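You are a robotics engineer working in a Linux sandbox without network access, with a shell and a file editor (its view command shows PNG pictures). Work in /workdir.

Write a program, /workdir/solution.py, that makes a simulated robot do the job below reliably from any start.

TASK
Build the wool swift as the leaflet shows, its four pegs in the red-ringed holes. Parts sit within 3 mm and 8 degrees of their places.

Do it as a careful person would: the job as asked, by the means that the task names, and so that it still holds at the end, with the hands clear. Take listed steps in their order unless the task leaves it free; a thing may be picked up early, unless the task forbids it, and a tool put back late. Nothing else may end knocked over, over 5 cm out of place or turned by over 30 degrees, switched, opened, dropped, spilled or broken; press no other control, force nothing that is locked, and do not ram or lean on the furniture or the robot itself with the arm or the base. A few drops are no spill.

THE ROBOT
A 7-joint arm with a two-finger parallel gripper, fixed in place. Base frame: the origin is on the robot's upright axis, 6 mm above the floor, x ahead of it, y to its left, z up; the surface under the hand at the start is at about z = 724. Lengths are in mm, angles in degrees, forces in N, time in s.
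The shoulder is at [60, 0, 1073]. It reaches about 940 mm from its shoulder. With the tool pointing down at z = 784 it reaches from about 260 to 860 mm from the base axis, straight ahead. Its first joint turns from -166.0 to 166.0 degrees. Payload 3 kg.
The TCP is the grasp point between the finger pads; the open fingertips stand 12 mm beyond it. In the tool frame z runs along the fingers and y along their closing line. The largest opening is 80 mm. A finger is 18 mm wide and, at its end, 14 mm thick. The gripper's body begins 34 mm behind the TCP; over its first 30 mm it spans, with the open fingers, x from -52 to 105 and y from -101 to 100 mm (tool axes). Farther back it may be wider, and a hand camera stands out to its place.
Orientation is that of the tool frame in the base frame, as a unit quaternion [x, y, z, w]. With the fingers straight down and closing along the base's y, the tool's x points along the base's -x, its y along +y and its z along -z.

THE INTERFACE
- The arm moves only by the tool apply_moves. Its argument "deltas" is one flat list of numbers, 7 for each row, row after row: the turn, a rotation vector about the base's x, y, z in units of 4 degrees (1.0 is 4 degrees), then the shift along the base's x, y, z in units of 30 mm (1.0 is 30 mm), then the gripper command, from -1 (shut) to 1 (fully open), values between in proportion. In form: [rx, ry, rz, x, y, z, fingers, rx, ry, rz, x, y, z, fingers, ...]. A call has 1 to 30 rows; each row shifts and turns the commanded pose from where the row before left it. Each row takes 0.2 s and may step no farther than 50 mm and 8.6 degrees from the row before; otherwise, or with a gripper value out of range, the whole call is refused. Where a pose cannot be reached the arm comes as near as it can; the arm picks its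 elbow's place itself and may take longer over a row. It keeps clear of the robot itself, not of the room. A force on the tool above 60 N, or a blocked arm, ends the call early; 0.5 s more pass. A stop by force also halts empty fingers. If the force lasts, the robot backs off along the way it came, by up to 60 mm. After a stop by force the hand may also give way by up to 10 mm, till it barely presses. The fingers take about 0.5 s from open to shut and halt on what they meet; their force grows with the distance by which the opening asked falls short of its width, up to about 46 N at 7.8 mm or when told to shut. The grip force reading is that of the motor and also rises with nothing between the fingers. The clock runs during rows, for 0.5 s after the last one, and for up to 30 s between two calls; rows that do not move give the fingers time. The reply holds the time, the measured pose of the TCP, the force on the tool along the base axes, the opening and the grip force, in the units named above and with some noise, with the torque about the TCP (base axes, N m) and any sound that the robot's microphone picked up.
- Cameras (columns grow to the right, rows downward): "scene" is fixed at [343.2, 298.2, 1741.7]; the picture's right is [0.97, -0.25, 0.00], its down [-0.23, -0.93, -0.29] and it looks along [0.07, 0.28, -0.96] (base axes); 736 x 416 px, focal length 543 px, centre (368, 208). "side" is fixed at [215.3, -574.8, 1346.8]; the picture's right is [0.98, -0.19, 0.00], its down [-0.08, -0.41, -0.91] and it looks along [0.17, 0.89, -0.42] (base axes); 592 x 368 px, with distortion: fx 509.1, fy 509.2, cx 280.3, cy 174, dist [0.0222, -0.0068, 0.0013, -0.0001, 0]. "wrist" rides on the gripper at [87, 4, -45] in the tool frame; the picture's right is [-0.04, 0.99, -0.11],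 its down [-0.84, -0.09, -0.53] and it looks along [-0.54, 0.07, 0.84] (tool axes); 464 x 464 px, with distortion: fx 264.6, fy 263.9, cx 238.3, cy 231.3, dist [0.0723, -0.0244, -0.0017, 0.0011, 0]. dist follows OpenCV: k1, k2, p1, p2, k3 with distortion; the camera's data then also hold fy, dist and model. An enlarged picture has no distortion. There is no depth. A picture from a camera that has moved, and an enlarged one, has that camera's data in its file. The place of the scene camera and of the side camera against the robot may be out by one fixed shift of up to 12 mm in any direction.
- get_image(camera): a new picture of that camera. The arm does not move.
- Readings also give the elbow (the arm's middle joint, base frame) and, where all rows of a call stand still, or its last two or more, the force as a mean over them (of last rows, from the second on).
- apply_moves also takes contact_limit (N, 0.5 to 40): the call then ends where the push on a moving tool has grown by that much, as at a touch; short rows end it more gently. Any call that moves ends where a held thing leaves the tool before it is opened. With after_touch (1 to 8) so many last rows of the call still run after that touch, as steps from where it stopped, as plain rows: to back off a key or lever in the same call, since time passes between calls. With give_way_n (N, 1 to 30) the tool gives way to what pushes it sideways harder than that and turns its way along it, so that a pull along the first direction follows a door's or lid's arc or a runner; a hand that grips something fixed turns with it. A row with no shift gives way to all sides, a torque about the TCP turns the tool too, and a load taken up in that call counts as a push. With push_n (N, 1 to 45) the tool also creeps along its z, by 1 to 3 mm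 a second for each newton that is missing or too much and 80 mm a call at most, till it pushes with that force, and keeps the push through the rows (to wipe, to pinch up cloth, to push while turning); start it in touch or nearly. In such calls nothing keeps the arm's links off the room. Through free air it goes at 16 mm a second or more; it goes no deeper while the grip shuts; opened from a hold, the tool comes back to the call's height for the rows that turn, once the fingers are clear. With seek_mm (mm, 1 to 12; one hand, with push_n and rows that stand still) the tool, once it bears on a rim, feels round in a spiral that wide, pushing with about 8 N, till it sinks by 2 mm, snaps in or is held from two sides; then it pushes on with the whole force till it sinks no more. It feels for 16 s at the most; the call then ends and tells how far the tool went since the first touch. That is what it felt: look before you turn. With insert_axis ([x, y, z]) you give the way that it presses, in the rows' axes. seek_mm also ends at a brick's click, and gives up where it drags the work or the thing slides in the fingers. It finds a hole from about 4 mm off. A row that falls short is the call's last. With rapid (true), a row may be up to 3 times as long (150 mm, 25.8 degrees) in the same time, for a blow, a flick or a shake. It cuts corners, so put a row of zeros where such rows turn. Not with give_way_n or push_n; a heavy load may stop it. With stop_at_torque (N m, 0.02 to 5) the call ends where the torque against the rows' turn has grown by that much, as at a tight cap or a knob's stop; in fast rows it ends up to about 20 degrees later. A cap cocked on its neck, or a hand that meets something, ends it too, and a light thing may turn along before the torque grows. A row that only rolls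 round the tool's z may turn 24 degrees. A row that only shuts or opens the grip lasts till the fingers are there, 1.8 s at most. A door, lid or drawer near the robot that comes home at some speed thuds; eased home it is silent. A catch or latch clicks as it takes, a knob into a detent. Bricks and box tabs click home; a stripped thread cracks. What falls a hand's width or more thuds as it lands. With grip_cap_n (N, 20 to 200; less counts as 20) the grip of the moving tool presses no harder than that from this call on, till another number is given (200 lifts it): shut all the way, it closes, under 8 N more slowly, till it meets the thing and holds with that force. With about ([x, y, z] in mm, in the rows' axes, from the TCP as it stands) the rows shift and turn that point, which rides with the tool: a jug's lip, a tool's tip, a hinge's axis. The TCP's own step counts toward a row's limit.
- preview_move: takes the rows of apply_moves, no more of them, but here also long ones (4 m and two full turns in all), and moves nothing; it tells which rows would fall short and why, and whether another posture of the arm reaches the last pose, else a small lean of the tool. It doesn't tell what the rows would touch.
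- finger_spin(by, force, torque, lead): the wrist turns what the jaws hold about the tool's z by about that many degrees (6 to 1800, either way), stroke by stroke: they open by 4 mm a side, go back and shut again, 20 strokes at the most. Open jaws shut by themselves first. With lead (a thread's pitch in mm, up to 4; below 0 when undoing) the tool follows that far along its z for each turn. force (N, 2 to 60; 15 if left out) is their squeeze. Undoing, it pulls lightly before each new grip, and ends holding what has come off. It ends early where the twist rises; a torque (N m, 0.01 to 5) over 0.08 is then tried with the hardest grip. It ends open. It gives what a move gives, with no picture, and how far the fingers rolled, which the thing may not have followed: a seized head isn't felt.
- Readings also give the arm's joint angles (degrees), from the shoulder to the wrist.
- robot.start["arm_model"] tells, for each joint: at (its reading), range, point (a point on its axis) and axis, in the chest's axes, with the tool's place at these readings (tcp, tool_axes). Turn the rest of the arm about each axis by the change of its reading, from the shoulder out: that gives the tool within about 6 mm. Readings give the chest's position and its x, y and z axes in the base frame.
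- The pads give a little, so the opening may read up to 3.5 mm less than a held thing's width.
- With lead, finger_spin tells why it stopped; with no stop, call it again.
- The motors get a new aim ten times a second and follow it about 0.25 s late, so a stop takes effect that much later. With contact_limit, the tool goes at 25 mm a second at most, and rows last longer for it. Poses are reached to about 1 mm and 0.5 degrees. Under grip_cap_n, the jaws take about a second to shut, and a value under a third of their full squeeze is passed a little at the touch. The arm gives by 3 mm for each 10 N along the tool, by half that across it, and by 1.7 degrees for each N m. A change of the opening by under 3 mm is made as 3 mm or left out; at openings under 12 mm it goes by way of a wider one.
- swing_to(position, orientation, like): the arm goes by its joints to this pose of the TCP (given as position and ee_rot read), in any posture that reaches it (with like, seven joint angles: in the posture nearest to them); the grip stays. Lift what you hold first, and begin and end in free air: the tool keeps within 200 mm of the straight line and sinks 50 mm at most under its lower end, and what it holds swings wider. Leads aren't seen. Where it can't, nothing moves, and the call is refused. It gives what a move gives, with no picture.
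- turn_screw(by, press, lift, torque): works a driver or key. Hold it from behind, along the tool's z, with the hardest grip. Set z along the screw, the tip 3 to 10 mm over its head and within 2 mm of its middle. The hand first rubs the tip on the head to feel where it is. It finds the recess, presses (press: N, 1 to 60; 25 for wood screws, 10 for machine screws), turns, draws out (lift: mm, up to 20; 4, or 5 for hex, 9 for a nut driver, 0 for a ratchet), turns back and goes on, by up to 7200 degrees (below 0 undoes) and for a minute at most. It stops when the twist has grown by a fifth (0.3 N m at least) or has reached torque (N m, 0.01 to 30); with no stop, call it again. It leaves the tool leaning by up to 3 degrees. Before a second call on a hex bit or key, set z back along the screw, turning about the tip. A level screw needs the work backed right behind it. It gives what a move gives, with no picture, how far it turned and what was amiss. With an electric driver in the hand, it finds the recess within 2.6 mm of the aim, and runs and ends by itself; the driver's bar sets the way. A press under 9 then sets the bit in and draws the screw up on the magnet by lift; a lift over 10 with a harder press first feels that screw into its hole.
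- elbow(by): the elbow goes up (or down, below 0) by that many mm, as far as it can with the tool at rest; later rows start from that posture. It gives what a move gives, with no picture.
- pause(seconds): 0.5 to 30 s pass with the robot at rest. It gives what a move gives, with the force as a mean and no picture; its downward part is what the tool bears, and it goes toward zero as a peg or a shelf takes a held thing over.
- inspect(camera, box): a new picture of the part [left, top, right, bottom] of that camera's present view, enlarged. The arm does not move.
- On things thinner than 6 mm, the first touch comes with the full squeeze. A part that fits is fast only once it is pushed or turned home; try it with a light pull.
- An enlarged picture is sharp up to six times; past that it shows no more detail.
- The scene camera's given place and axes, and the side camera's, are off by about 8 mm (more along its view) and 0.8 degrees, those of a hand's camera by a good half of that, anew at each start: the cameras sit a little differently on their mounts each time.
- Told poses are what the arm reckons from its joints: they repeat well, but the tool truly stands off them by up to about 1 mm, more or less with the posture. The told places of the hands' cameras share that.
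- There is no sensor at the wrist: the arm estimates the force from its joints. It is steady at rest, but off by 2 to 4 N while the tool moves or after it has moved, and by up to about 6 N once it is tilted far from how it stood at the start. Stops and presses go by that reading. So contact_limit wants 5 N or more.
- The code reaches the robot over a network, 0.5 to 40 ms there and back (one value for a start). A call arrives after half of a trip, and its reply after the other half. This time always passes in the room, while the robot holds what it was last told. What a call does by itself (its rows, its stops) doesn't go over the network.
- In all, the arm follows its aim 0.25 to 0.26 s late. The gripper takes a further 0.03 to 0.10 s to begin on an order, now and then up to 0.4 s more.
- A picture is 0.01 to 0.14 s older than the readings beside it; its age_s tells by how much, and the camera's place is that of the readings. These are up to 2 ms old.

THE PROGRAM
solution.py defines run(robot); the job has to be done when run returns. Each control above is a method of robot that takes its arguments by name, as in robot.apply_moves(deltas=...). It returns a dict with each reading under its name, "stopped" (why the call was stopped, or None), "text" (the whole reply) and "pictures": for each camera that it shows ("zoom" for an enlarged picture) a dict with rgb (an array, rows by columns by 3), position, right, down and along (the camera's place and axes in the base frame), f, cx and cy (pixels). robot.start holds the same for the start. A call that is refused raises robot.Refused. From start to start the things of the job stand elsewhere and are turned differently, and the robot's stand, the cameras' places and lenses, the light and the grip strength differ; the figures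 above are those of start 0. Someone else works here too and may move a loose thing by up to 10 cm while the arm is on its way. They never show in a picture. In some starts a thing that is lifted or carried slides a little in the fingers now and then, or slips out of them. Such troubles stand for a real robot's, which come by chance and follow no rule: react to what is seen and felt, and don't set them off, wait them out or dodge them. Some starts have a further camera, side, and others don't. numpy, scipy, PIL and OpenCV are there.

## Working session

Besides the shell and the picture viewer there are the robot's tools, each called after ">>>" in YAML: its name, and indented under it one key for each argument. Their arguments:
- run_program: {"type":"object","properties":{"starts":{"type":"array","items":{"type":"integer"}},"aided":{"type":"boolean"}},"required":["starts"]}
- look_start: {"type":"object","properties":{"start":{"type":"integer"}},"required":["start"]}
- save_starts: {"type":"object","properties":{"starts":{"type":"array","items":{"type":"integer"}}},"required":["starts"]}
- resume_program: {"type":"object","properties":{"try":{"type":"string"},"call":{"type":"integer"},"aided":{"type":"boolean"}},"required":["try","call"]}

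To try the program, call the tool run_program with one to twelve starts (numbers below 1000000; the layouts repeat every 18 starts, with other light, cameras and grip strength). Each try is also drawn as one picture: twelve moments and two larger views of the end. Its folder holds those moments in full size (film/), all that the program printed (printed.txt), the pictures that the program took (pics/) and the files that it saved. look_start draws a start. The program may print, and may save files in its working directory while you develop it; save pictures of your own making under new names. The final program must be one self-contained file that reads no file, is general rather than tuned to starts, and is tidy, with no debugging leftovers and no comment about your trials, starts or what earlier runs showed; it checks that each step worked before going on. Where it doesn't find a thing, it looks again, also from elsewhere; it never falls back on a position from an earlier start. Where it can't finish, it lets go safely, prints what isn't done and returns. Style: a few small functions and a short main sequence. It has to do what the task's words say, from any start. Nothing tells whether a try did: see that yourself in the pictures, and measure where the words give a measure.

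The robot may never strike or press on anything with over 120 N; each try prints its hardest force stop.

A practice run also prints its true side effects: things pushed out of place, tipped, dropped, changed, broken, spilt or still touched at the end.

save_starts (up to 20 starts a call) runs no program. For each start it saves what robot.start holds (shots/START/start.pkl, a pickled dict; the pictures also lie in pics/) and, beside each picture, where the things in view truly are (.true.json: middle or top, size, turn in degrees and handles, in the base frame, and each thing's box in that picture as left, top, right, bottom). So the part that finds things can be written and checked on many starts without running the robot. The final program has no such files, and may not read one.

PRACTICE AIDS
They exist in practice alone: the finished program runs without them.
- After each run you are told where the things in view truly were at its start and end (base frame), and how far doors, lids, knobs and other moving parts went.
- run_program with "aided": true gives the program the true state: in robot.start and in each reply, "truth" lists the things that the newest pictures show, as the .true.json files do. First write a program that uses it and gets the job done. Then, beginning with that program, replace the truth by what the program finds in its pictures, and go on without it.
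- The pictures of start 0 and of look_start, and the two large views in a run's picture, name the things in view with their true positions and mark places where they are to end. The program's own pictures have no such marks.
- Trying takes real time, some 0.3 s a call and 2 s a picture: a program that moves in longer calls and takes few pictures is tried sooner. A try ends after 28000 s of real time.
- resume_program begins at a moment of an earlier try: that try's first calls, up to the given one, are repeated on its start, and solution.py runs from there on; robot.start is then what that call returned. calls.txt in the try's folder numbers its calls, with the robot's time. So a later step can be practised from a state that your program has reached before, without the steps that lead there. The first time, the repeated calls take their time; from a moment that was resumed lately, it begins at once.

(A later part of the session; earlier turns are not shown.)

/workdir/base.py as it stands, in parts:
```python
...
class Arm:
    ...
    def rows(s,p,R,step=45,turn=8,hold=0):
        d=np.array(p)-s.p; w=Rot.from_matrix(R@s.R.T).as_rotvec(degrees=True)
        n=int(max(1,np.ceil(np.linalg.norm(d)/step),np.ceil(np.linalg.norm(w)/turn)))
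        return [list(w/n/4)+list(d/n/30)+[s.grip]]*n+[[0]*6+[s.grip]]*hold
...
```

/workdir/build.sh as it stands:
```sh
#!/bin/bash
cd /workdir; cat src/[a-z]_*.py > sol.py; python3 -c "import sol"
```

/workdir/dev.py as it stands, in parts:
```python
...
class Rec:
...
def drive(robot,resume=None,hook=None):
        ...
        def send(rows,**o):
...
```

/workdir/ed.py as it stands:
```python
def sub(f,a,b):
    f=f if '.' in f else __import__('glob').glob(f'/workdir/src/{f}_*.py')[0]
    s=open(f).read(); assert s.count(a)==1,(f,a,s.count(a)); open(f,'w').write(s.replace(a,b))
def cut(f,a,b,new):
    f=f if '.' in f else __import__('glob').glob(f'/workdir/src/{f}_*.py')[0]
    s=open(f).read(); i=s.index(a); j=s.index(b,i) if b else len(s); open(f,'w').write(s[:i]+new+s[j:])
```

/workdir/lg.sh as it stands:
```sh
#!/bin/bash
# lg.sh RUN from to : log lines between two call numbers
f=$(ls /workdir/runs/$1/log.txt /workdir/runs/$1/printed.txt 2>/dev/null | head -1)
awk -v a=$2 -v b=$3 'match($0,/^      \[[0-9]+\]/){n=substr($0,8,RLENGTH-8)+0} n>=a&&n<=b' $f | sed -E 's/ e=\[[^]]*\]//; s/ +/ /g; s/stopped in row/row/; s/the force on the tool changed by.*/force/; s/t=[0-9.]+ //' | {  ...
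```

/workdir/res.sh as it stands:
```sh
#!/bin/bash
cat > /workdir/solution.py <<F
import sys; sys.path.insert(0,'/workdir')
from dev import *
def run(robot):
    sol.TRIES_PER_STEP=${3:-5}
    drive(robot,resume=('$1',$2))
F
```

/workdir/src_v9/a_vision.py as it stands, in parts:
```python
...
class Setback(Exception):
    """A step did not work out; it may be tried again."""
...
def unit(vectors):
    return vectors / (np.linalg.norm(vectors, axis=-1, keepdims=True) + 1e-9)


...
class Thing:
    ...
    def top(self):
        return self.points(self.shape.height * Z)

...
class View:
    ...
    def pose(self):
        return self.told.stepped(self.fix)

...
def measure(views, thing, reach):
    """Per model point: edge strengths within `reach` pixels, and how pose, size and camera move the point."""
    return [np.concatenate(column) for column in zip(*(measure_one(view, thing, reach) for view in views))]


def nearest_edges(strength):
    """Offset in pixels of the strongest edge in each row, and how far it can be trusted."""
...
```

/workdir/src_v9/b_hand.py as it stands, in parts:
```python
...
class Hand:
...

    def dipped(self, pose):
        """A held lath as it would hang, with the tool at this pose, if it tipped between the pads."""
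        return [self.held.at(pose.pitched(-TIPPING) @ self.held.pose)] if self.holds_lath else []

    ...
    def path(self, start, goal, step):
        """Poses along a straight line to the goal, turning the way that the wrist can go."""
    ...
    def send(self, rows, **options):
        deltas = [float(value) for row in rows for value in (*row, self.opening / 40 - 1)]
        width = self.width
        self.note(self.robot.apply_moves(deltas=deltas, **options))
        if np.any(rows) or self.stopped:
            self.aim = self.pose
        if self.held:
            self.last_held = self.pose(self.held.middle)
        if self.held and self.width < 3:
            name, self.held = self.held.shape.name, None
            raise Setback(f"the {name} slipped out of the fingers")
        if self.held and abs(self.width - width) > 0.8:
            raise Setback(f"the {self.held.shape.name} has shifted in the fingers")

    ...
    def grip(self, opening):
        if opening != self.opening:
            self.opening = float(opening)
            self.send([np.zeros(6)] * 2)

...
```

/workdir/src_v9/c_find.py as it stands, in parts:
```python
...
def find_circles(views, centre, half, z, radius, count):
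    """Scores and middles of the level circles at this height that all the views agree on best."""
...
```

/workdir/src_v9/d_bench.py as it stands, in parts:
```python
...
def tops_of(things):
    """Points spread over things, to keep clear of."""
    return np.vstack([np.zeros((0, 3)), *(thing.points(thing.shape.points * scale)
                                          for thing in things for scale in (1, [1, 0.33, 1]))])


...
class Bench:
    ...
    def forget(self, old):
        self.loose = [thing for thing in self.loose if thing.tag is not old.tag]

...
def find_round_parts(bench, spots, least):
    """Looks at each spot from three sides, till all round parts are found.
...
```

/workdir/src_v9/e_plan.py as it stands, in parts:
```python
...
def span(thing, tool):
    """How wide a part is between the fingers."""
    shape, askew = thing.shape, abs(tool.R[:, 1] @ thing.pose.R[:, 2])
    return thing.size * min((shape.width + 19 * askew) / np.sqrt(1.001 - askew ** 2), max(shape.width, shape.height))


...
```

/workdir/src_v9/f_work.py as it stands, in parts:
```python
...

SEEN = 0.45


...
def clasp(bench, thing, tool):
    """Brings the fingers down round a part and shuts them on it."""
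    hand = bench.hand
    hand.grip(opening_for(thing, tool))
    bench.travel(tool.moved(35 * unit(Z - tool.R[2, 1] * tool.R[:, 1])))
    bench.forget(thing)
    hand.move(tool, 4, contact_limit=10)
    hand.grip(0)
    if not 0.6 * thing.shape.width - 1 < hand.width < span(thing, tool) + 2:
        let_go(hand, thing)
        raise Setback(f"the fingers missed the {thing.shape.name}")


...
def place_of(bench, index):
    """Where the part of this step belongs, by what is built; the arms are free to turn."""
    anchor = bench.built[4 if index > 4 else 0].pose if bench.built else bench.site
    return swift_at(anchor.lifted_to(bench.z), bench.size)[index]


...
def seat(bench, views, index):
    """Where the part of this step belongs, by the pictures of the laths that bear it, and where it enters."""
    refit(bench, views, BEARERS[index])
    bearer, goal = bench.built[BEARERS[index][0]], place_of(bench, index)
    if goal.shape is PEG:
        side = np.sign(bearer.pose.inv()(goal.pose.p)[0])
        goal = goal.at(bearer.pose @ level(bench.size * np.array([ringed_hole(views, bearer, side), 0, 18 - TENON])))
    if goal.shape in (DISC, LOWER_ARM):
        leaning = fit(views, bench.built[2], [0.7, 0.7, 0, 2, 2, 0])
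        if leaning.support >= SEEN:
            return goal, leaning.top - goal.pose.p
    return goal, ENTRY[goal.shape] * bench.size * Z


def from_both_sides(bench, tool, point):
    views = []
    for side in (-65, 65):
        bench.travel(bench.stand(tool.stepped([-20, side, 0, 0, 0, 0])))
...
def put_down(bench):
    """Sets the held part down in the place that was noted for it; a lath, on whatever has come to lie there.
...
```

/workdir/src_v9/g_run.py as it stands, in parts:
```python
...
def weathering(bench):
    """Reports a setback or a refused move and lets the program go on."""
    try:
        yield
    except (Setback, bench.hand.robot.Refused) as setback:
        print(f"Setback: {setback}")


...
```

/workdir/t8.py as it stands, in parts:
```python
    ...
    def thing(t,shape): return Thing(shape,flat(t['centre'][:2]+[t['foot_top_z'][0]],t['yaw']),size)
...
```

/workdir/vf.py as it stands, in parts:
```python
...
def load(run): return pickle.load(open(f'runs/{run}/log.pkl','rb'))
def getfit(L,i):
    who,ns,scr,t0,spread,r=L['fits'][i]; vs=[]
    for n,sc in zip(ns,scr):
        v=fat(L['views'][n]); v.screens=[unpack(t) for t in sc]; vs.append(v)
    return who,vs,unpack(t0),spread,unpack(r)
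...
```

View /tmp/s.png

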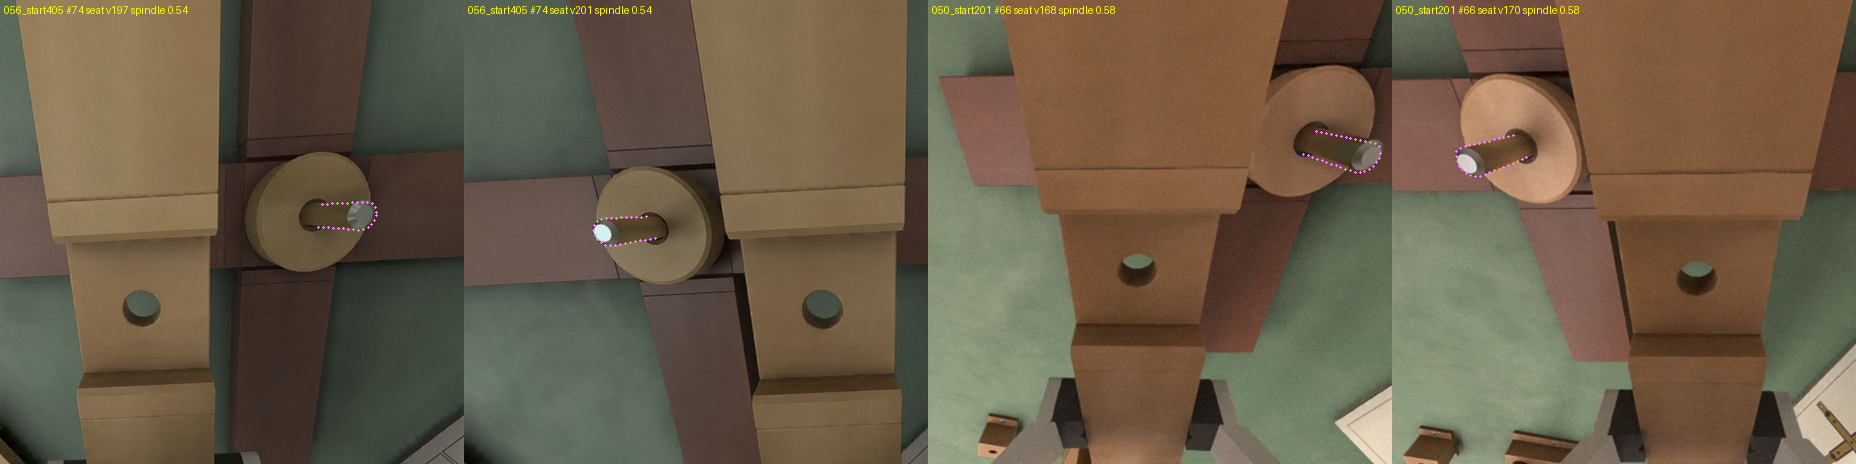

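```bash
cd /workdir && sed -n 200,448p src/a_vision.py; cat > t44.py <<'E'
import glob,sys; from vf import *
from multiprocessing import Pool
def one(r):
    out=[]
    try: L=load(r)
    except Exception as e: return out
    for i,f in enumerate(L['fits']):
        if f[0]=='seat' and f[5][0]=='spindle':
            who,vs,t0,spread,p=getfit(L,i)
            strength,jac,_=sol.measure(vs,p,2)
            ends=np.average(sol.nearest_edges(strength)[1],weights=sol.unit(jac[:,:3])[:,2]**2)
            c=list(sol.find_circles(vs,p.top,6,p.top[2]-1,4*p.size,1)) if 0 else []
            out.append((round((p.support+ends)/2,2),round(p.support,2),round(ends,2),r,i))
    return out
rs=[d.split('/')[1] for d in sorted(glob.glob('runs/05*/log.pkl'))]
with Pool(4) as P: res=sum(P.map(one,rs),[])
for x in sorted(res)[:14]: print(x)
print(len(res))
E
python3 t44.py
```

```text
    @property
    def middle(self):
        return (self.pose.p + self.top) / 2

    @property
    def lying(self):
        return self.pose.tilt > 45

    def play(self, shift, rise, spin):
        """Spreads for a fit, in the thing's own axes, that let it move about on what it rests on."""
        if self.lying:
            return [rise, shift, shift, 3 * spin, 0, 0]
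        return [shift, shift, rise, 0, 0, spin * (self.shape in LATHS)]

    def at(self, pose):
        return replace(self, pose=pose)

    def stepped(self, step):
        return replace(self, pose=(self.pose @ self.pivot).stepped(step) @ self.pivot.inv(), size=self.size + step[6])


def laid_down(shape, spot, size):
    """A rod on its side, or the disc tipped so that it drops flat; its foot points along the spot's x, its x down."""
    radius, slope = RESTING[shape]
    pose = spot.stepped([0, 0, radius * size, 0, slope - 90, 0]) @ level([0, 0, -shape.height * size / 2], 180)
    return Thing(shape, pose, size)


def misfit(seen, goal):
    """How far a part is from a place: in mm, or in steps of two degrees."""
    turned_by = abs(wrap(seen.pose.yaw - goal.pose.yaw, 180)) if seen.shape in LATHS else 0
    return max(np.linalg.norm(seen.middle - goal.middle), (goal.pose.inv() @ seen.pose).tilt / 2, turned_by / 2)


# ---------------------------------------------------------------- pictures

def sample(image, pixels, border=cv2.BORDER_REPLICATE):
    pixels = np.clip(pixels, -9999, 9999).astype(np.float32)
    return cv2.remap(image, pixels[..., 0], pixels[..., 1], cv2.INTER_LINEAR, borderMode=border)


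class View:
    """A picture without distortion; `fix` corrects the camera's told pose, `screens` are things in the way."""

    def __init__(self, picture, fix, screens=()):
        axes = np.column_stack([picture[key] for key in ("right", "down", "along")])
        self.told = Pose(np.array(picture["position"], float), Rotation.from_matrix(axes).as_matrix())
        self.f, self.centre = picture["f"], np.array([picture["cx"], picture["cy"]]) - 0.5
        self.fix, self.screens, self.rgb = fix, screens, picture["rgb"]
        self.extent = np.array(self.rgb.shape[1::-1])
        self.light = cv2.GaussianBlur((self.rgb.astype(np.float32) + 12) ** 2, (0, 0), 0.8)
        smooth = cv2.GaussianBlur(self.rgb.astype(np.float32), (0, 0), 1.0) + 6
        self.green = np.log(smooth[..., 1] / smooth[..., 0])

    @property
    def pose(self):
        return self.told.stepped(self.fix)

    def project(self, points, pose=None):
        local = (pose or self.pose).inv()(points)
        depth = np.maximum(local[..., 2], 1e-3)
        return local[..., :2] / depth[..., None] * self.f + self.centre, depth

    def shows(self, pixels, border=3):
        return ((pixels > border) & (pixels < self.extent - 1 - border)).all(-1)

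    def outline(self, points):
        """Indices, pixels and depths of the corners of a convex solid's outline."""
        pixels, depth = self.project(points)
        ahead = np.flatnonzero((depth > 6) & self.shows(pixels, -4000))
        if len(ahead) < 3:
            return None
        corners = ahead[cv2.convexHull(pixels[ahead].astype(np.float32), returnPoints=False)[:, 0]]
        return corners, pixels[corners], depth[corners]

    def sees(self, points, border=3, own=None):
        """Which points lie in the picture and behind no screen but the one with their own tag."""
        seen, eye = self.shows(self.project(points)[0], border), self.pose.p
        for screen in self.screens:
            if screen.tag is not own:
                seen[seen] = ~screen.hides(eye, points[seen])
        return seen


# ---------------------------------------------------------------- fitting shapes to edges

def covered(hull, pixels):
    sides = np.roll(hull, -1, 0) - hull
    offset = pixels[:, None] - hull
    return (sides[:, 0] * offset[..., 1] - sides[:, 1] * offset[..., 0] >= 0).all(1)


def along_outline(local, pixels, depth, spacing):
    """Evenly spaced model points along a closed outline, with their outward normals in the picture."""
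    sides = np.roll(pixels, -1, 0) - pixels
    length = np.linalg.norm(sides, axis=1) + 1e-6
    ends = np.cumsum(length)
    marks = np.arange(spacing / 2, ends[-1], spacing)
    i = np.searchsorted(ends, marks)
    j = (i + 1) % len(pixels)
    part = 1 - (ends[i] - marks) / length[i]
    part = part * depth[i] / (part * depth[i] + (1 - part) * depth[j])
    return local[i] + part[:, None] * (local[j] - local[i]), unit(sides[i, ::-1] * [1, -1])


def model_edges(view, thing):
    """Model points on the visible outline and hole rims, their normals, and which lie on rims."""
    solids, facing = thing.shape.solids, unit(view.pose.p - thing.top) @ thing.pose.R[:, 2] > 0.2
    pieces = [*solids, *(circle(radius, z, x) for x, z, radius in thing.shape.rims
                         if facing and view.sees(thing.points([[x, 0, z]]), 3, thing.tag)[0])]
    hulls = [view.outline(thing.points(piece)) for piece in pieces]
    found = [np.zeros((0, 6))]
    for k, (piece, hull) in enumerate(zip(pieces, hulls)):
        if hull is not None:
            is_rim = k >= len(solids)
            local, normal = along_outline(piece[hull[0]], hull[1], hull[2], 2.5 if is_rim else 5)
            outside = view.project(thing.points(local))[0] + 2.5 * normal
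            keep = local[:, 2] > thing.sunk
            for other in [] if is_rim else filter(None, hulls[:k] + hulls[k + 1:len(solids)]):
                keep &= ~covered(other[1], outside)
            found.append(np.c_[local, normal, np.full(len(local), is_rim)][keep])
    found = np.vstack(found)
    found = found[view.sees(thing.points(found[:, :3]), 7, thing.tag)]
    return found[:, :3], found[:, 3:5], found[:, 5] > 0


def edge_strength(view, pixels, normal, is_rim, offsets):
    """Colour gradient across each model point at the given pixel offsets; a rim has to be dark inside."""
    line = pixels[:, None] + offsets[None, :, None] * normal[:, None]
    sideways = (normal[:, ::-1] * [1, -1] * np.where(is_rim, 0.8, 2.0)[:, None])[:, None]
    light = sum(sample(view.light, line + k * sideways) for k in (-1, 0, 1))
    around = ndimage.uniform_filter1d(light.mean(2), 21, axis=1, mode="nearest")
    slope = np.gradient(light @ COLOUR_AXES.T, offsets, axis=1) / around[..., None]
    return np.where(is_rim[:, None], np.maximum(slope[..., 0], 0), np.linalg.norm(slope, axis=2)) * view.shows(line)


def measure_one(view, thing, reach):
    local, normal, is_rim = model_edges(view, thing)
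    offsets = np.arange(-reach, reach + 0.1, 0.5)
    if not len(local):
        return np.zeros((0, len(offsets))), np.zeros((0, 13)), is_rim
    points, camera, steps = thing.points(local), view.pose, 1e-3 * np.eye(7)
    pixels = view.project(points, camera)[0]
    shifted = [view.project(thing.stepped(step).points(local), camera)[0] for step in steps]
    shifted += [view.project(points, camera.stepped(step))[0] for step in steps[:6]]
    jacobian = np.column_stack([((other - pixels) * normal).sum(1) * 1e3 for other in shifted])
    return edge_strength(view, pixels, normal, is_rim, offsets), jacobian, is_rim


def measure(views, thing, reach):
    """Per model point: edge strengths within `reach` pixels, and how pose, size and camera move the point."""
    return [np.concatenate(column) for column in zip(*(measure_one(view, thing, reach) for view in views))]


def nearest_edges(strength):
    """Offset in pixels of the strongest edge in each row, and how far it can be trusted."""
    rows, peak = np.arange(len(strength)), strength.argmax(1)
    i = np.clip(peak, 1, strength.shape[1] - 2)
    before, top, after = (strength[rows, i + k] for k in (-1, 0, 1))
    finer = np.clip(0.5 * (before - after) / np.minimum(before - 2 * top + after, -1e-9), -1, 1)
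    return (i + finer - (strength.shape[1] - 1) / 2) / 2, (peak == i) * top ** 2 / (top ** 2 + CLEAR_EDGE ** 2)


def solve(jacobian, offset, trust, spread, taken):
    """Robust least-squares step; `taken` is the way already gone from a guess with the given spread."""
    scaled, step = jacobian * spread, np.zeros(len(spread))
    pull = taken / np.where(spread > 0, spread, 1)
    for tolerance in (3.0, 2.0, 1.2, 1.0):
        weighted = 0.15 * scaled.T * trust / (1 + ((offset - scaled @ step) / tolerance) ** 2) ** 2
        step = np.linalg.solve(weighted @ scaled + np.eye(len(spread)), weighted @ offset - pull)
    return step * spread


def search(views, thing, spread):
    """The step, within about twice the spread, that lays the most model points on edges."""
    jacobian = measure(views, thing, 1)[1][:, :7]
    if not len(jacobian):
        return np.zeros(7)
    reach = int(np.clip(2.2 * np.percentile(np.linalg.norm(jacobian * spread, axis=1), 90), 4, 150))
    strength, jacobian, _ = measure(views, thing, reach)
    some = slice(None, None, 1 + len(strength) // 500)
    strength, scaled = strength[some] / (strength[some] + 2 * CLEAR_EDGE), (jacobian[some, :7] * spread).T
    random, best = np.random.default_rng(0), np.zeros(7)
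    for width in (1.0, 0.5, 0.25, 0.12, 0.06, 0.06):
        blurred = ndimage.gaussian_filter1d(ndimage.maximum_filter1d(strength, 1 + int(reach * width / 4)), 2)
        steps = random.normal(size=(1500, 7)) * width
        steps[1000:] = np.eye(7)[random.choice(np.flatnonzero(spread), 500)] * random.normal(size=(500, 1))
        tries = np.vstack([best, np.clip(best + steps, -2.2, 2.2)]) * (spread > 0)
        index = np.clip(np.rint(2 * (tries @ scaled + reach)).astype(int), 0, 4 * reach)
        score = blurred[np.arange(len(blurred)), index].mean(1) - 0.002 * (tries ** 2).sum(1)
        best = tries[score.argmax()]
    return best * spread


def refine(views, thing, spread, taken):
    """Pulls a thing onto the nearest edges; with 13 spreads the camera's correction is adjusted too.

    The support is the share of edges found; the holes count as much as the outline.
    """
    count = len(spread)
    for reach in (5, 3, 2.5):
        strength, jacobian, is_rim = measure(views, thing, reach)
        if len(strength) < 12:
            return replace(thing, support=0.0)
        offset, trust = nearest_edges(strength)
        step = solve(jacobian[:, :count], offset, trust, spread, taken)
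        thing, taken = thing.stepped(step), taken + step
        views[0].fix[:count - 7] += step[7:]
    hit = trust * (np.abs(offset - jacobian[:, :count] @ step) < 1.5)
    shares = [hit[kind].mean() for kind in (is_rim, ~is_rim) if kind.sum() > 9] or [0]
    return replace(thing, support=float(np.mean([*shares, min(shares), min(shares)])))


def fit(views, thing, spread):
    """Fits three shifts and three turns in the thing's own axes, each within about twice its spread."""
    spread = np.array([*spread, 0.0])
    step = search(views, thing, spread)
    return refine(views, thing.stepped(step), spread, step)


def best_fit(views, things, spread):
    return max((fit(views, thing, spread) for thing in things), key=lambda thing: thing.support)


def narrow_down(views, guesses, spread):
    """Fits many rough guesses, then the better ones ever more narrowly, and gives the best."""
    for share in (1, 0.6, 0.4, 0.2):
        fits = [fit(views, guess, np.multiply(share, spread)) for guess in guesses]
        guesses = sorted(fits, key=lambda thing: -thing.support)[:1 + len(fits) // 3]
    return guesses[0]


def calibrate(views, thing):
    """Finds the camera's correction, and the size of a thing at a known height, from several views of it."""
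    spread = np.array([20, 20, 0, 0, 0, 5, 0.05, 6, 6, 6, 1, 1, 1])
    for doubt in (1.0, 0.5, 0.25):
        rows, offsets = [], []
        for view in views:
            alone = fit([view], thing, doubt * np.array([8, 8, 8, 0, 0, 2]))
            change = thing.pose.inv() @ alone.pose
            rows.append(measure([view], thing, 1)[1] * alone.support ** 3)
            offsets.append(rows[-1][:, :6] @ np.r_[change.p, rotvec(change.R)])
        scaled = np.vstack(rows) * spread
        step = spread * np.linalg.solve(scaled.T @ scaled + 30 * np.eye(13), scaled.T @ np.concatenate(offsets))
        thing = thing.stepped(step)
        views[0].fix += step[7:]
    for _ in range(2):
        thing = refine(views, thing, spread, np.zeros(13))
    return thing
(np.float64(0.2), 0.22, np.float64(0.18), '056_start407', 586)
(np.float64(0.33), 0.31, np.float64(0.34), '056_start407', 600)
(np.float64(0.53), 0.54, np.float64(0.51), '056_start405', 74)
(np.float64(0.54), 0.65, np.float64(0.44), '050_start208', 71)
(np.float64(0.61), 0.58, np.float64(0.64), '050_start201', 66)
(np.float64(0.62), 0.77, np.float64(0.46), '052_start302', 78)
(np.float64(0.64), 0.79, np.float64(0.5), '054_start302', 74)
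(np.float64(0.66), 0.79, np.float64(0.54), '050_start205', 72)
(np.float64(0.68), 0.84, np.float64(0.53), '056_start410', 59)
(np.float64(0.7), 0.8, np.float64(0.61), '054_start303', 69)
(np.float64(0.7), 0.88, np.float64(0.52), '056_start407', 66)
(np.float64(0.71), 0.81, np.float64(0.6), '050_start208', 62)
(np.float64(0.72), 0.85, np.float64(0.58), '056_start400', 68)
(np.float64(0.73), 0.81, np.float64(0.65), '050_start203', 61)
57
```

```bash
cd /workdir && python3 - <<'E'
from ed import *
sub('b','''        if self.held and self.width < 3:
            name, self.held = self.held.shape.name, None
            raise Setback''','''        if self.held and not self.may_hold(self.held):
            name, self.held = self.held.shape.name, None
            self.grip(min(width + 13, 80))
            raise Setback''')
sub('b','''    def dipped(self, pose):''','''    def may_hold(self, thing):
        """Whether the fingers stand wide enough apart for this thing to be between them."""
        return self.width > 0.6 * thing.shape.width - 1

    def dipped(self, pose):''')
sub('f','''    if not 0.6 * thing.shape.width - 1 < hand.width < span(thing, tool) + 2:''','''    if not hand.may_hold(thing) or hand.width > span(thing, tool) + 2:''')
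sub('f','''            return goal, leaning.top - goal.pose.p
''','''            return goal, leaning.top - goal.pose.p
        if leaning.support < GONE:
            put_down(bench)
            del bench.built[2:]
            find_round_parts(bench, [goal.pose.p], 0.85)
            raise Setback("the spindle was not seen in the foot")
''')
sub('f','SEEN = 0.45\n','SEEN, GONE = 0.45, 0.38\n')
E
./build.sh; grep -n '== call' runs/056_start407/log.txt | sed -n 12,24p; grep -h 'w=' runs/05*/log.txt runs/04*/log.txt | sed -E 's/.* w=([0-9.]+) .*/\1/' | awk '{printf "%d\n",$1}' | sort -n | uniq -c | head -50 | tr '\n' ';'
```

```text
242:== call 195: step 3 spacer disc
245:== call 196: step 3 spacer disc
371:== call 259: step 4 lower arm
404:== call 288: step 5 upper arm
438:== call 318: step 6 peg
466:== call 345: step 7 peg
491:== call 369: step 8 peg
517:== call 394: step 9 peg
   9677 0;      9 5;    415 6;    359 7;    102 8;     59 14;     24 15;      6 16;      3 17;     75 18;    467 19;   1251 20;    597 21;     55 22;      5 28;      4 29;    156 31;    201 32;    465 33;    565 34;    532 35;     39 36;     13 38;     58 39;    155 40;    128 41;    297 42;    302 43;    167 44;    218 45;    169 46;    163 47;     71 48;     10 49;      2 50;      2 51;      2 52;     32 53;     70 54;    171 55;    155 56;    110 57;    110 58;     19 59;      2 60;      7 65;   3690 79;   2587 80;
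```

```bash
cd /workdir && cat > solution.py <<'F'
import sys; sys.path.insert(0,'/workdir')
from dev import *
def hook(rec,b):
    b.hand.width=42.7
    with sol.weathering(b): b.hand.send([np.zeros(6)]*2)
def run(robot):
    sol.TRIES_PER_STEP=6
    drive(robot,resume=('056_start407',172),hook=hook)
F
```

```text
(no output)
```

>>> resume_program:
  try: "056_start407"
  call: 172

```text
start 407: the program ran to its end; ended at 566 s after 211 calls; force stops 0; side effects: none; picture: runs/057_start407/film.png
truly, at the start (base frame, mm): 
truly, at the end (base frame, mm): swift base bar middle [321.0, 600.0, 737.0], turned -150.0 degrees; swift cross bar middle [321.0, 600.0, 737.0], turned 120.0 degrees; steel spindle middle [321.0, 600.0, 764.0], turned 7.0 degrees; swift spacer disc middle [321.0, 600.0, 757.0], turned -30.0 degrees; swift arm middle [321.0, 600.0, 777.0], turned 30.0 degrees; swift arm middle [321.0, 599.0, 777.0], turned -60.0 degrees; swift peg middle [393.0, 475.0, 825.0], turned -11.0 degrees; swift peg middle [249.0, 724.0, 825.0], turned -82.0 degrees; swift peg middle [446.0, 672.0, 826.0], turned 34.0 degrees; swift peg middle [197.0, 528.0, 826.0], turned 11.0 degrees
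built 10 misfit 0.9 off [0.2] |
```

```bash
cd /workdir && ./res.sh 056_start407 196 8
```

```text
(no output)
```

>>> resume_program:
  try: "056_start407"
  call: 196

```text
start 407: the program ran to its end; ended at 424 s after 74 calls; force stops 1, the hardest at 60 N; side effects: none; picture: runs/058_start407/film.png
truly, at the start (base frame, mm): 
truly, at the end (base frame, mm): 
built 3 misfit 0 off [] | 225:spacer disc does not lie in fingers as it should | 240:spacer disc does not lie in fingers as it should | 254:what was built is not to be found | 258:what was built is not to be found | 262:what was built is not to be found | 266:what was built is not to be found
```

```bash
cd /workdir && ./lg.sh 058_start407 196 270 | grep -v 'narrow_down' | cut -c1-190 | head -110
```

```text
 [197] apply n=2 p=[599.0, 329.5, 1076.4] F=[0.6, -1.1, 0.2] w=0.0 ['stops so far: 1, the hardest at 60 N']
 [198] apply n=2 p=[599.0, 329.5, 1076.4] F=[0.6, -1.1, 0.1] w=79.6 ['stops so far: 1, the hardest at 60 N']
 [199] apply n=10 p=[504.0, 271.4, 1196.8] F=[-0.1, -0.5, 0.2] w=79.6 ['stops so far: 1, the hardest at 60 N']
 [201] apply n=8 p=[578.7, 31.0, 1196.1] F=[-0.2, 0.6, -0.3] w=79.6 ['stops so far: 1, the hardest at 60 N']
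 [203] apply n=14 p=[323.0, 448.3, 1195.9] F=[-0.1, 0.6, 0.0] w=79.6 ['stops so far: 1, the hardest at 60 N']
 [205] apply n=8 p=[82.0, 520.2, 1196.1] F=[0.5, -0.6, -0.4] w=79.6 ['stops so far: 1, the hardest at 60 N']
 [206] swing {'position': [82.0, 520.2, 1196.1], 'orientation': [-0.690926765644057, 0.7229233741832898, -0.0009998940168510233, -0.0009998940168510233], 'like': [87.56732841750284, 0, 0, 11
 [208] apply n=17 p=[659.0, 492.0, 1003.9] F=[-0.6, -0.2, -0.1] w=79.6 ['stops so far: 1, the hardest at 60 N']
 [210] apply n=5 p=[665.6, 502.9, 874.6] F=[0.8, -0.2, -0.5] w=79.6 ['stops so far: 1, the hardest at 60 N']
 fit#0 find_laths [209, 211] upper arm p=[660.04 488.9 726.38] yaw=142.5 tilsup=0.96 d=[-2. 2.37 -0.32] [0. 0. 0.04]
 [212] apply n=12 p=[615.4, 320.1, 934.2] F=[0.3, -0.4, 0.9] w=79.6 ['stops so far: 1, the hardest at 60 N']
 [214] apply n=10 p=[616.0, 340.0, 934.5] F=[0.0, 0.1, 0.7] w=79.6 ['stops so far: 1, the hardest at 60 N']
 [216] apply n=9 p=[598.2, 349.2, 933.7] F=[-0.1, 0.5, -0.7] w=79.6 ['stops so far: 1, the hardest at 60 N']
 fit#1 find_standing [213, 215, 217] spacer disc p=[588.86 372.34 726.7 ] yaw=0.0 tilsup=0.19 d=[2.66 1.14 0. ] [0. 0. 0.]
 fit#2 find_standing [213, 215, 217] spacer disc p=[647.03 259.55 726.7 ] yaw=0.0 tilsup=0.08 d=[ 1.33 -1.05 0. ] [0. 0. 0.]
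 fit#3 find_standing [213, 215, 217] spacer disc p=[592.5 327.03 726.7 ] yaw=0.0 tilsup=0.09 d=[ 0.7 -0.77 0. ] [0. 0. 0.]
 fit#4 find_standing [213, 215, 217] spacer disc p=[633.84 376.9 726.7 ] yaw=0.0 tilsup=0.06 d=[-2.06 0.1 0. ] [0. 0. 0.]
 fit#5 find_standing [213, 215, 217] spacer disc p=[586.85 371.44 746.57] yaw=0.0 tilsup=0.41 d=[-0.05 0.24 0.87] [0. 0. 0.]
 fit#6 find_standing [213, 215, 217] spacer disc p=[591.37 320.92 745.67] yaw=0.0 tilsup=0.08 d=[ 1.67 0.12 -0.03] [0. 0. 0.]
 fit#7 find_standing [213, 215, 217] spacer disc p=[631.38 369.21 745.68] yaw=0.0 tilsup=0.07 d=[ 0.38 0.11 -0.02] [0. 0. 0.]
 fit#8 find_standing [213, 215, 217] spacer disc p=[544.25 358.04 745.76] yaw=0.0 tilsup=0.07 d=[-1.35 0.84 0.06] [0. 0. 0.]
 [218] apply n=14 p=[587.3, 371.5, 830.5] F=[-0.3, 1.4, 0.7] w=79.6 ['stops so far: 1, the hardest at 60 N']
 fit#9 sight [219] spacer disc p=[586.98 371.56 746.75] yaw=0.0 tilsup=0.50 d=[0.13 0.12 0.18] [0. 0. 0.]
 [220] apply n=2 p=[587.0, 371.1, 830.4] F=[-0.4, 1.2, 0.5] w=57.6 ['stops so far: 1, the hardest at 60 N']
 [221] apply n=2 p=[586.9, 371.0, 805.1] F=[-0.1, 0.8, 0.0] w=57.6 ['stops so far: 1, the hardest at 60 N']
 [222] apply {'contact_limit': 10} n=10 p=[587.3, 370.9, 770.2] F=[-0.3, -0.5, -0.2] w=57.6 ['stops so far: 1, the hardest at 60 N']
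 [223] apply n=2 p=[587.4, 370.8, 770.2] F=[-0.3, -0.5, -0.1] w=44.0 ['stops so far: 1, the hardest at 60 N']
 [224] apply {'contact_limit': 20} n=6 p=[587.0, 370.6, 800.5] F=[-0.8, -0.1, -0.8] w=44.0 ['stops so far: 1, the hardest at 60 N']
 fit#10 fit_ends [225] spacer disc p=[586.27 370.6 777.17] yaw=0.0 tilsup=0.41 d=[-0.5 0.53 0.06] [-0.02 0.01 0. ]
 fit#11 fit_ends [225] spacer disc p=[586.26 370.62 777.18] yaw=0.0 tilsup=0.41 d=[-0.51 0.54 1.07] [0.07 0.03 0. ]
 fit#12 fit_ends [225] spacer disc p=[586.3 370.62 777.15] yaw=0.0 tilsup=0.41 d=[-0.47 0.54 8.04] [ 0.13 -0.01 0. ]
 fit#13 fit_ends [225] spacer disc p=[587.11 370.85 766.04] yaw=0.0 tilsup=0.09 d=[0.34 0.77 4.93] [ 0.92 -2.7 0.01]
Setback: the spacer disc does not lie in the fingers as it should
== call 225: step 3 spacer disc
 [226] apply n=2 p=[587.5, 371.2, 787.5] F=[-0.4, 0.3, -0.3] w=44.0 ['stops so far: 1, the hardest at 60 N']
 fit#14 fit_ends [227] spacer disc p=[586.38 371.37 764.31] yaw=0.0 tilsup=0.38 d=[-0.52 0.52 0.07] [-0.03 0.01 0. ]
 fit#15 fit_ends [227] spacer disc p=[586.35 371.38 764.33] yaw=0.0 tilsup=0.38 d=[-0.54 0.54 1.09] [ 0.05 0.05 -0. ]
 fit#16 fit_ends [227] spacer disc p=[586.37 371.39 764.31] yaw=0.0 tilsup=0.38 d=[-0.52 0.54 8.08] [0.08 0.03 0. ]
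 fit#17 fit_ends [227] spacer disc p=[582.61 370.68 747.36] yaw=0.0 tilsup=0.19 d=[-4.29 -0.16 -0.88] [-0.2 3.06 0.01]
 [228] apply n=3 p=[587.0, 371.4, 775.8] F=[0.6, 0.8, 0.0] w=44.0 ['stops so far: 1, the hardest at 60 N']
 [229] apply {'contact_limit': 7} n=5 p=[587.8, 371.6, 770.0] F=[0.0, 0.8, 3.3] w=44.0 ['stops so far: 1, the hardest at 60 N']
 [230] apply n=2 p=[587.6, 371.7, 769.0] F=[0.2, 0.8, 0.9] w=58.1 ['stops so far: 1, the hardest at 60 N']
 [231] apply n=6 p=[587.4, 371.7, 808.7] F=[0.7, -0.2, -0.2] w=58.1 ['stops so far: 1, the hardest at 60 N']
== call 231: step 3 spacer disc
 [232] apply n=2 p=[586.7, 372.0, 830.3] F=[-0.3, 0.4, -0.8] w=58.1 ['stops so far: 1, the hardest at 60 N']
 [233] apply n=2 p=[586.7, 371.9, 830.2] F=[-0.3, 0.4, -0.8] w=80.1 ['stops so far: 1, the hardest at 60 N']
 fit#18 sight [234] spacer disc p=[586.95 371.77 746.94] yaw=0.0 tilsup=0.45 d=[-0.02 0.2 0.18] [0. 0. 0.]
 [235] apply n=2 p=[586.7, 372.0, 830.2] F=[-0.3, 0.3, -0.8] w=58.1 ['stops so far: 1, the hardest at 60 N']
 [236] apply n=2 p=[587.1, 371.6, 804.9] F=[-0.8, 0.4, -0.3] w=58.1 ['stops so far: 1, the hardest at 60 N']
 [237] apply {'contact_limit': 10} n=10 p=[587.2, 372.0, 769.4] F=[-0.5, 0.4, -0.5] w=58.1 ['stops so far: 1, the hardest at 60 N']
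 [238] apply n=2 p=[586.7, 372.0, 769.5] F=[0.0, 0.4, -0.2] w=44.0 ['stops so far: 1, the hardest at 60 N']
 [239] apply {'contact_limit': 20} n=7 p=[586.6, 372.2, 801.0] F=[0.3, 0.2, -1.0] w=44.0 ['stops so far: 1, the hardest at 60 N']
 fit#19 fit_ends [240] spacer disc p=[585.95 372.46 778.35] yaw=-0.1 tilsup=0.42 d=[-0.75 0.41 -0.41] [-0.06 0.02 0. ]
 fit#20 fit_ends [240] spacer disc p=[585.89 372.46 778.39] yaw=-0.1 tilsup=0.42 d=[-0.81 0.41 0.62] [-0.08 0.1 0. ]
 fit#21 fit_ends [240] spacer disc p=[585.93 372.46 778.37] yaw=-0.1 tilsup=0.42 d=[-0.77 0.41 7.6 ] [-0.03 0.06 -0. ]
 fit#22 fit_ends [240] spacer disc p=[597.62 372.55 769.19] yaw=-0.1 tilsup=0.12 d=[10.92 0.52 6.42] [ 0.67 -5.55 0.01]
Setback: the spacer disc does not lie in the fingers as it should
== call 240: step 3 spacer disc
 [241] apply n=3 p=[586.5, 372.2, 828.0] F=[0.5, 0.2, -1.3] w=44.0 ['stops so far: 1, the hardest at 60 N']
 [242] apply n=16 p=[587.2, 373.0, 827.7] F=[0.3, 2.5, -0.2] w=44.0 ['stops so far: 1, the hardest at 60 N']
 [243] apply n=3 p=[587.2, 372.1, 787.4] F=[-0.2, 1.2, -0.1] w=44.0 ['stops so far: 1, the hardest at 60 N']
 fit#23 fit_ends [244] spacer disc p=[587.28 371.27 764.62] yaw=105.0 tilsup=0.43 d=[-0.76 0.4 -0.42] [-0.12 0.01 0. ]
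 fit#24 fit_ends [244] spacer disc p=[587.3 371.24 764.64] yaw=105.0 tilsup=0.43 d=[-0.8 0.39 0.6 ] [-0.21 0.05 0. ]
 fit#25 fit_ends [244] spacer disc p=[587.29 371.27 764.62] yaw=105.0 tilsup=0.43 d=[-0.79 0.39 7.58] [-0.16 0.01 -0. ]
 fit#26 fit_ends [244] spacer disc p=[584.97 381.45 756.94] yaw=105.0 tilsup=0.10 d=[ 9.64 -0. 7.94] [-0.05 -6.48 -0. ]
 [245] apply n=3 p=[586.7, 371.8, 775.4] F=[-0.7, 1.3, 0.0] w=44.0 ['stops so far: 1, the hardest at 60 N']
 [246] apply {'contact_limit': 7} n=5 p=[587.0, 372.1, 769.7] F=[-1.1, 0.5, 4.1] w=44.0 ['stops so far: 1, the hardest at 60 N']
 [247] apply n=2 p=[587.1, 371.9, 769.7] F=[-1.5, 2.0, 4.5] w=44.0 ['stops so far: 1, the hardest at 60 N']
 [248] apply n=2 p=[587.0, 370.9, 767.7] F=[-0.8, 1.1, -0.2] w=58.1 ['stops so far: 1, the hardest at 60 N']
 [249] apply n=6 p=[586.6, 370.0, 806.3] F=[0.4, 1.1, -1.2] w=58.1 ['stops so far: 1, the hardest at 60 N']
 [250] apply n=8 p=[586.4, 369.0, 1075.7] F=[-0.6, 0.8, -0.8] w=58.1 ['stops so far: 1, the hardest at 60 N']
== call 250: step 3 spacer disc
 [251] apply n=12 p=[361.2, 519.0, 1025.9] F=[-0.7, 0.3, -0.9] w=58.1 ['stops so far: 1, the hardest at 60 N']
 [253] apply n=12 p=[234.7, 573.8, 1026.1] F=[0.4, -0.6, -0.7] w=58.1 ['stops so far: 1, the hardest at 60 N']
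Setback: what was built is not to be found
== call 254: step 3 spacer disc
 [255] apply n=12 p=[361.4, 519.4, 1026.0] F=[-0.2, 0.6, -0.9] w=58.1 ['stops so far: 1, the hardest at 60 N']
 [257] apply n=12 p=[234.3, 574.4, 1026.3] F=[-0.7, -0.3, -0.3] w=58.1 ['stops so far: 1, the hardest at 60 N']
Setback: what was built is not to be found
== call 258: step 3 spacer disc
 [259] apply n=12 p=[361.4, 518.9, 1025.7] F=[-0.2, 0.9, -0.7] w=58.1 ['stops so far: 1, the hardest at 60 N']
 [261] apply n=12 p=[234.5, 574.4, 1026.0] F=[-0.7, 0.9, 0.4] w=58.1 ['stops so far: 1, the hardest at 60 N']
Setback: what was built is not to be found
== call 262: step 3 spacer disc
 [263] apply n=12 p=[361.5, 518.3, 1025.9] F=[0.5, 1.6, -0.1] w=58.1 ['stops so far: 1, the hardest at 60 N']
 [265] apply n=12 p=[234.7, 574.0, 1025.7] F=[0.8, 0.6, 0.3] w=58.1 ['stops so far: 1, the hardest at 60 N']
Setback: what was built is not to be found
 [267] apply n=3 p=[235.4, 574.0, 1076.6] F=[-0.8, -0.2, 0.4] w=58.1 ['stops so far: 1, the hardest at 60 N']
Not fitted: spacer disc, lower arm, upper arm, peg, peg, peg, peg
 [268] apply n=7 p=[260.9, 461.6, 1146.1] F=[-0.3, 0.2, -1.2] w=58.1 ['stops so far: 1, the hardest at 60 N']
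END built 3 cpu 9.923947693
```

View /workdir/runs/058_start407/film.png

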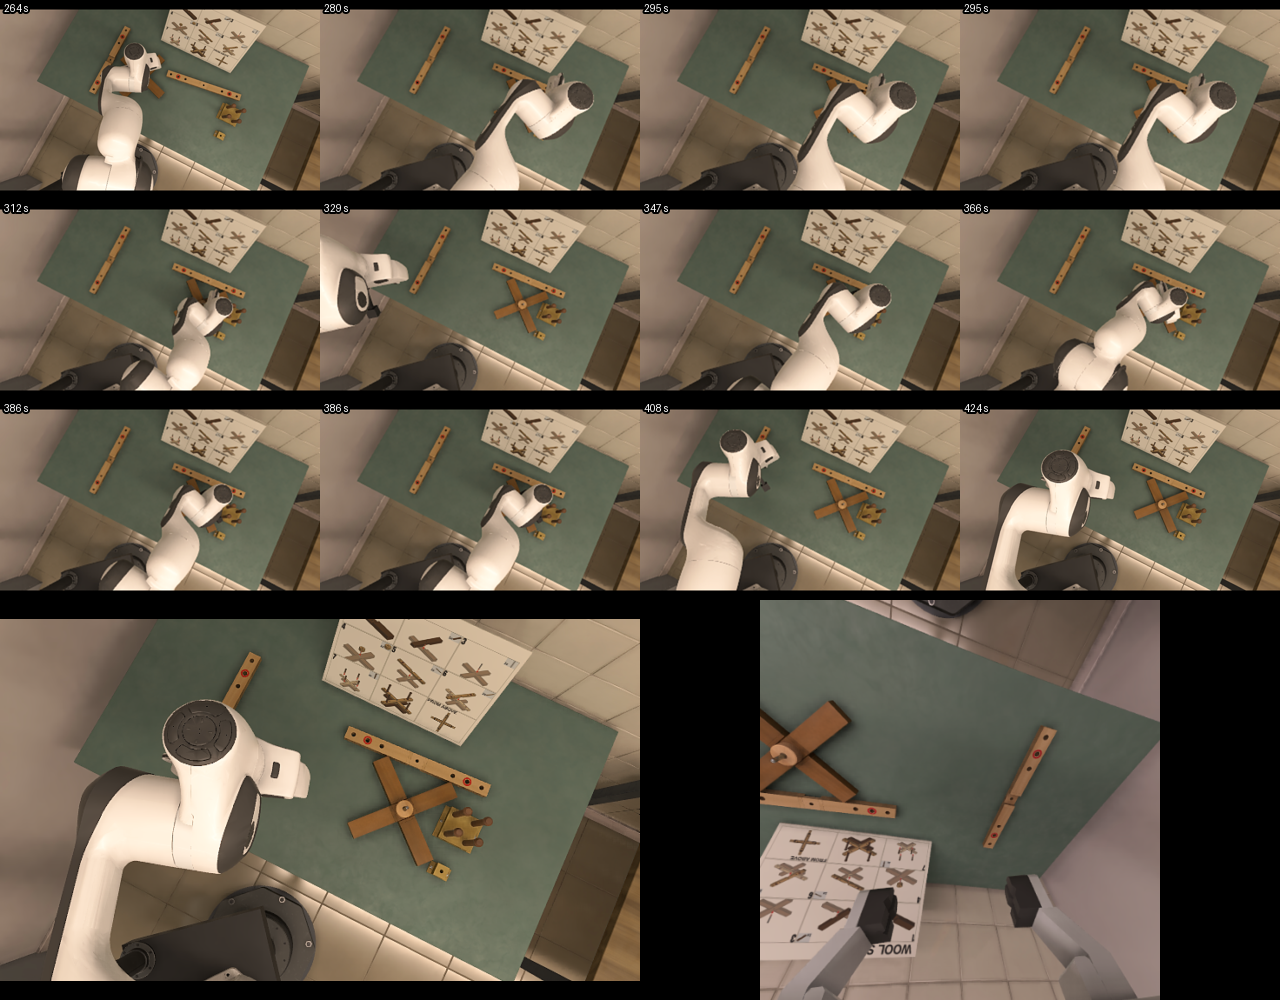

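```bash
cd /workdir && head -8 runs/057_start407/log.txt | cut -c1-170; cat >> dev.py <<'F'

def staged(kind):
    """dev only: stages spindle troubles"""
    def hook(rec,b):
        h=b.hand; st=dict(done=set())
        if kind=='slip':
            send0=h.send
            def send(rows,**o):
                if h.held and h.held.shape is sol.DISC and o.get('contact_limit')==7 and len(rows)>20 and not st['done']:
                    st['done'].add(1); w=(h.width+9)/40-1
                    rec.apply_moves(deltas=[float(x) for r in rows[:13] for x in (*r,-1)],contact_limit=7)
                    rec.apply_moves(deltas=[0.,0,0,0,0,0,w]*3); print('DROP disc')
                    return send0([np.zeros(6)]*4+[np.r_[0,0,0,0,0,-.01]])
                return send0(rows,**o)
            h.send=send
        if kind in('gone3','gone4'):
            f0=sol.fetch
            def fetch(bench):
                if len(b.built)==2 and not st['done']:
                    st['done'].add(1); b.built.append(sol.place_of(b,2)); sp=next(t for t in b.loose if t.shape is sol.SPINDLE); b.fixed=np.vstack([b.fixed,sol.tops_of([sp])]); st['n']=len(sol.tops_of([sp])); b.forget(sp)
                sol.GONE=0 if kind=='gone4' and len(b.built)==3 and 2 not in st['done'] else .38
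                if len(b.built)==2 and 2 not in st['done']: st['done'].add(2); b.fixed=b.fixed[:-st['n']]
                f0(bench)
            sol.fetch=fetch
        if kind=='false':
            s0=sol.seat
            def seat(bench,views,index):
                if index in(3,4) and index not in st['done']:
                    st['done'].add(index); fit0=sol.fit
                    sol.fit=lambda v,t,s: sol.replace(fit0(v,t,s),support=.2) if t.shape is sol.SPINDLE and sys._getframe(1).f_code.co_name=='seat' else fit0(v,t,s)
                    try: return s0(bench,views,index)
                    finally: sol.fit=fit0
                return s0(bench,views,index)
            sol.seat=seat
    return hook
F
python3 - <<'E'
import pickle,glob
for s in (0,1,2,3,4,5):
    try:
        d=pickle.load(open(f'/workdir/shots/{s}/start.pkl','rb')); print(s,d['position'])
    except Exception as e: print(s,e)
E
```

```text
      [173] t=268.3 apply  n=2 p=[320.3, 598.7, 804.9] e=[ 0.  -0.1  0. ] F=[-0.2, 0.3, -0.4] w=6.6 j=[57, 40, 10, 103, -10, 38, -18]  
      [174] t=269.6 apply  n=2 p=[320.3, 598.8, 804.9] e=[0. 0. 0.] F=[-0.1, 0.3, -0.4] w=55.4 j=[57, 40, 10, 103, -10, 38, -18]  
Setback: the spacer disc slipped out of the fingers
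== call 174: step 3 spacer disc
      [175] t=271.8 apply  n=8 p=[320.3, 598.6, 1076.9] e=[ 0.  -0.2  0.2] F=[-0.7, 1.3, -0.8] w=55.4 j=[53, 19, 16, 94, -5, 68, -21]  
      [176] t=272.9 apply  n=2 p=[320.3, 598.6, 1076.9] e=[ 0.  -0.2  0.2] F=[-0.6, 1.3, -0.8] w=80.1 j=[53, 19, 16, 94, -5, 68, -21]  
      [177] t=274.6 apply  n=6 p=[266.9, 476.1, 1197.2] e=[-0.4 -0.8  0.6] F=[-0.8, 0.1, -0.7] w=80.1 j=[50, -8, 15, 109, 2, 79, -2]  
      [179] t=276.9 apply  n=8 p=[467.1, 324.0, 1196.6] e=[ 0.1 -0.   0.1] F=[0.2, 0.4, -0.2] w=80.1 j=[36, -8, 2, 109, 0, 79, 0]  
0 [431.5, 222.1, 1044.4]
1 [208.2, 406.0, 1035.6]
2 [408.7, 261.2, 1036.8]
3 [436.7, -75.2, 1010.4]
4 [414.0, 376.6, 1010.2]
5 [530.9, -64.1, 1059.6]
```

```bash
cd /workdir && cat > solution.py <<'F'
import sys; sys.path.insert(0,'/workdir')
from dev import *
def run(robot):
    sol.TRIES_PER_STEP=9
    P={'slip':[431.5, 222.1],'gone3':[208.2, 406.0],'gone4':[408.7, 261.2],'false':[436.7, -75.2],'false ':[414.0, 376.6],'gone4 ':[530.9, -64.1]}
    k=min(P,key=lambda k:np.linalg.norm(np.subtract(P[k],robot.start['position'][:2]))).strip(); print(k)
    drive(robot,hook=staged(k))
F
```

```text
(no output)
```

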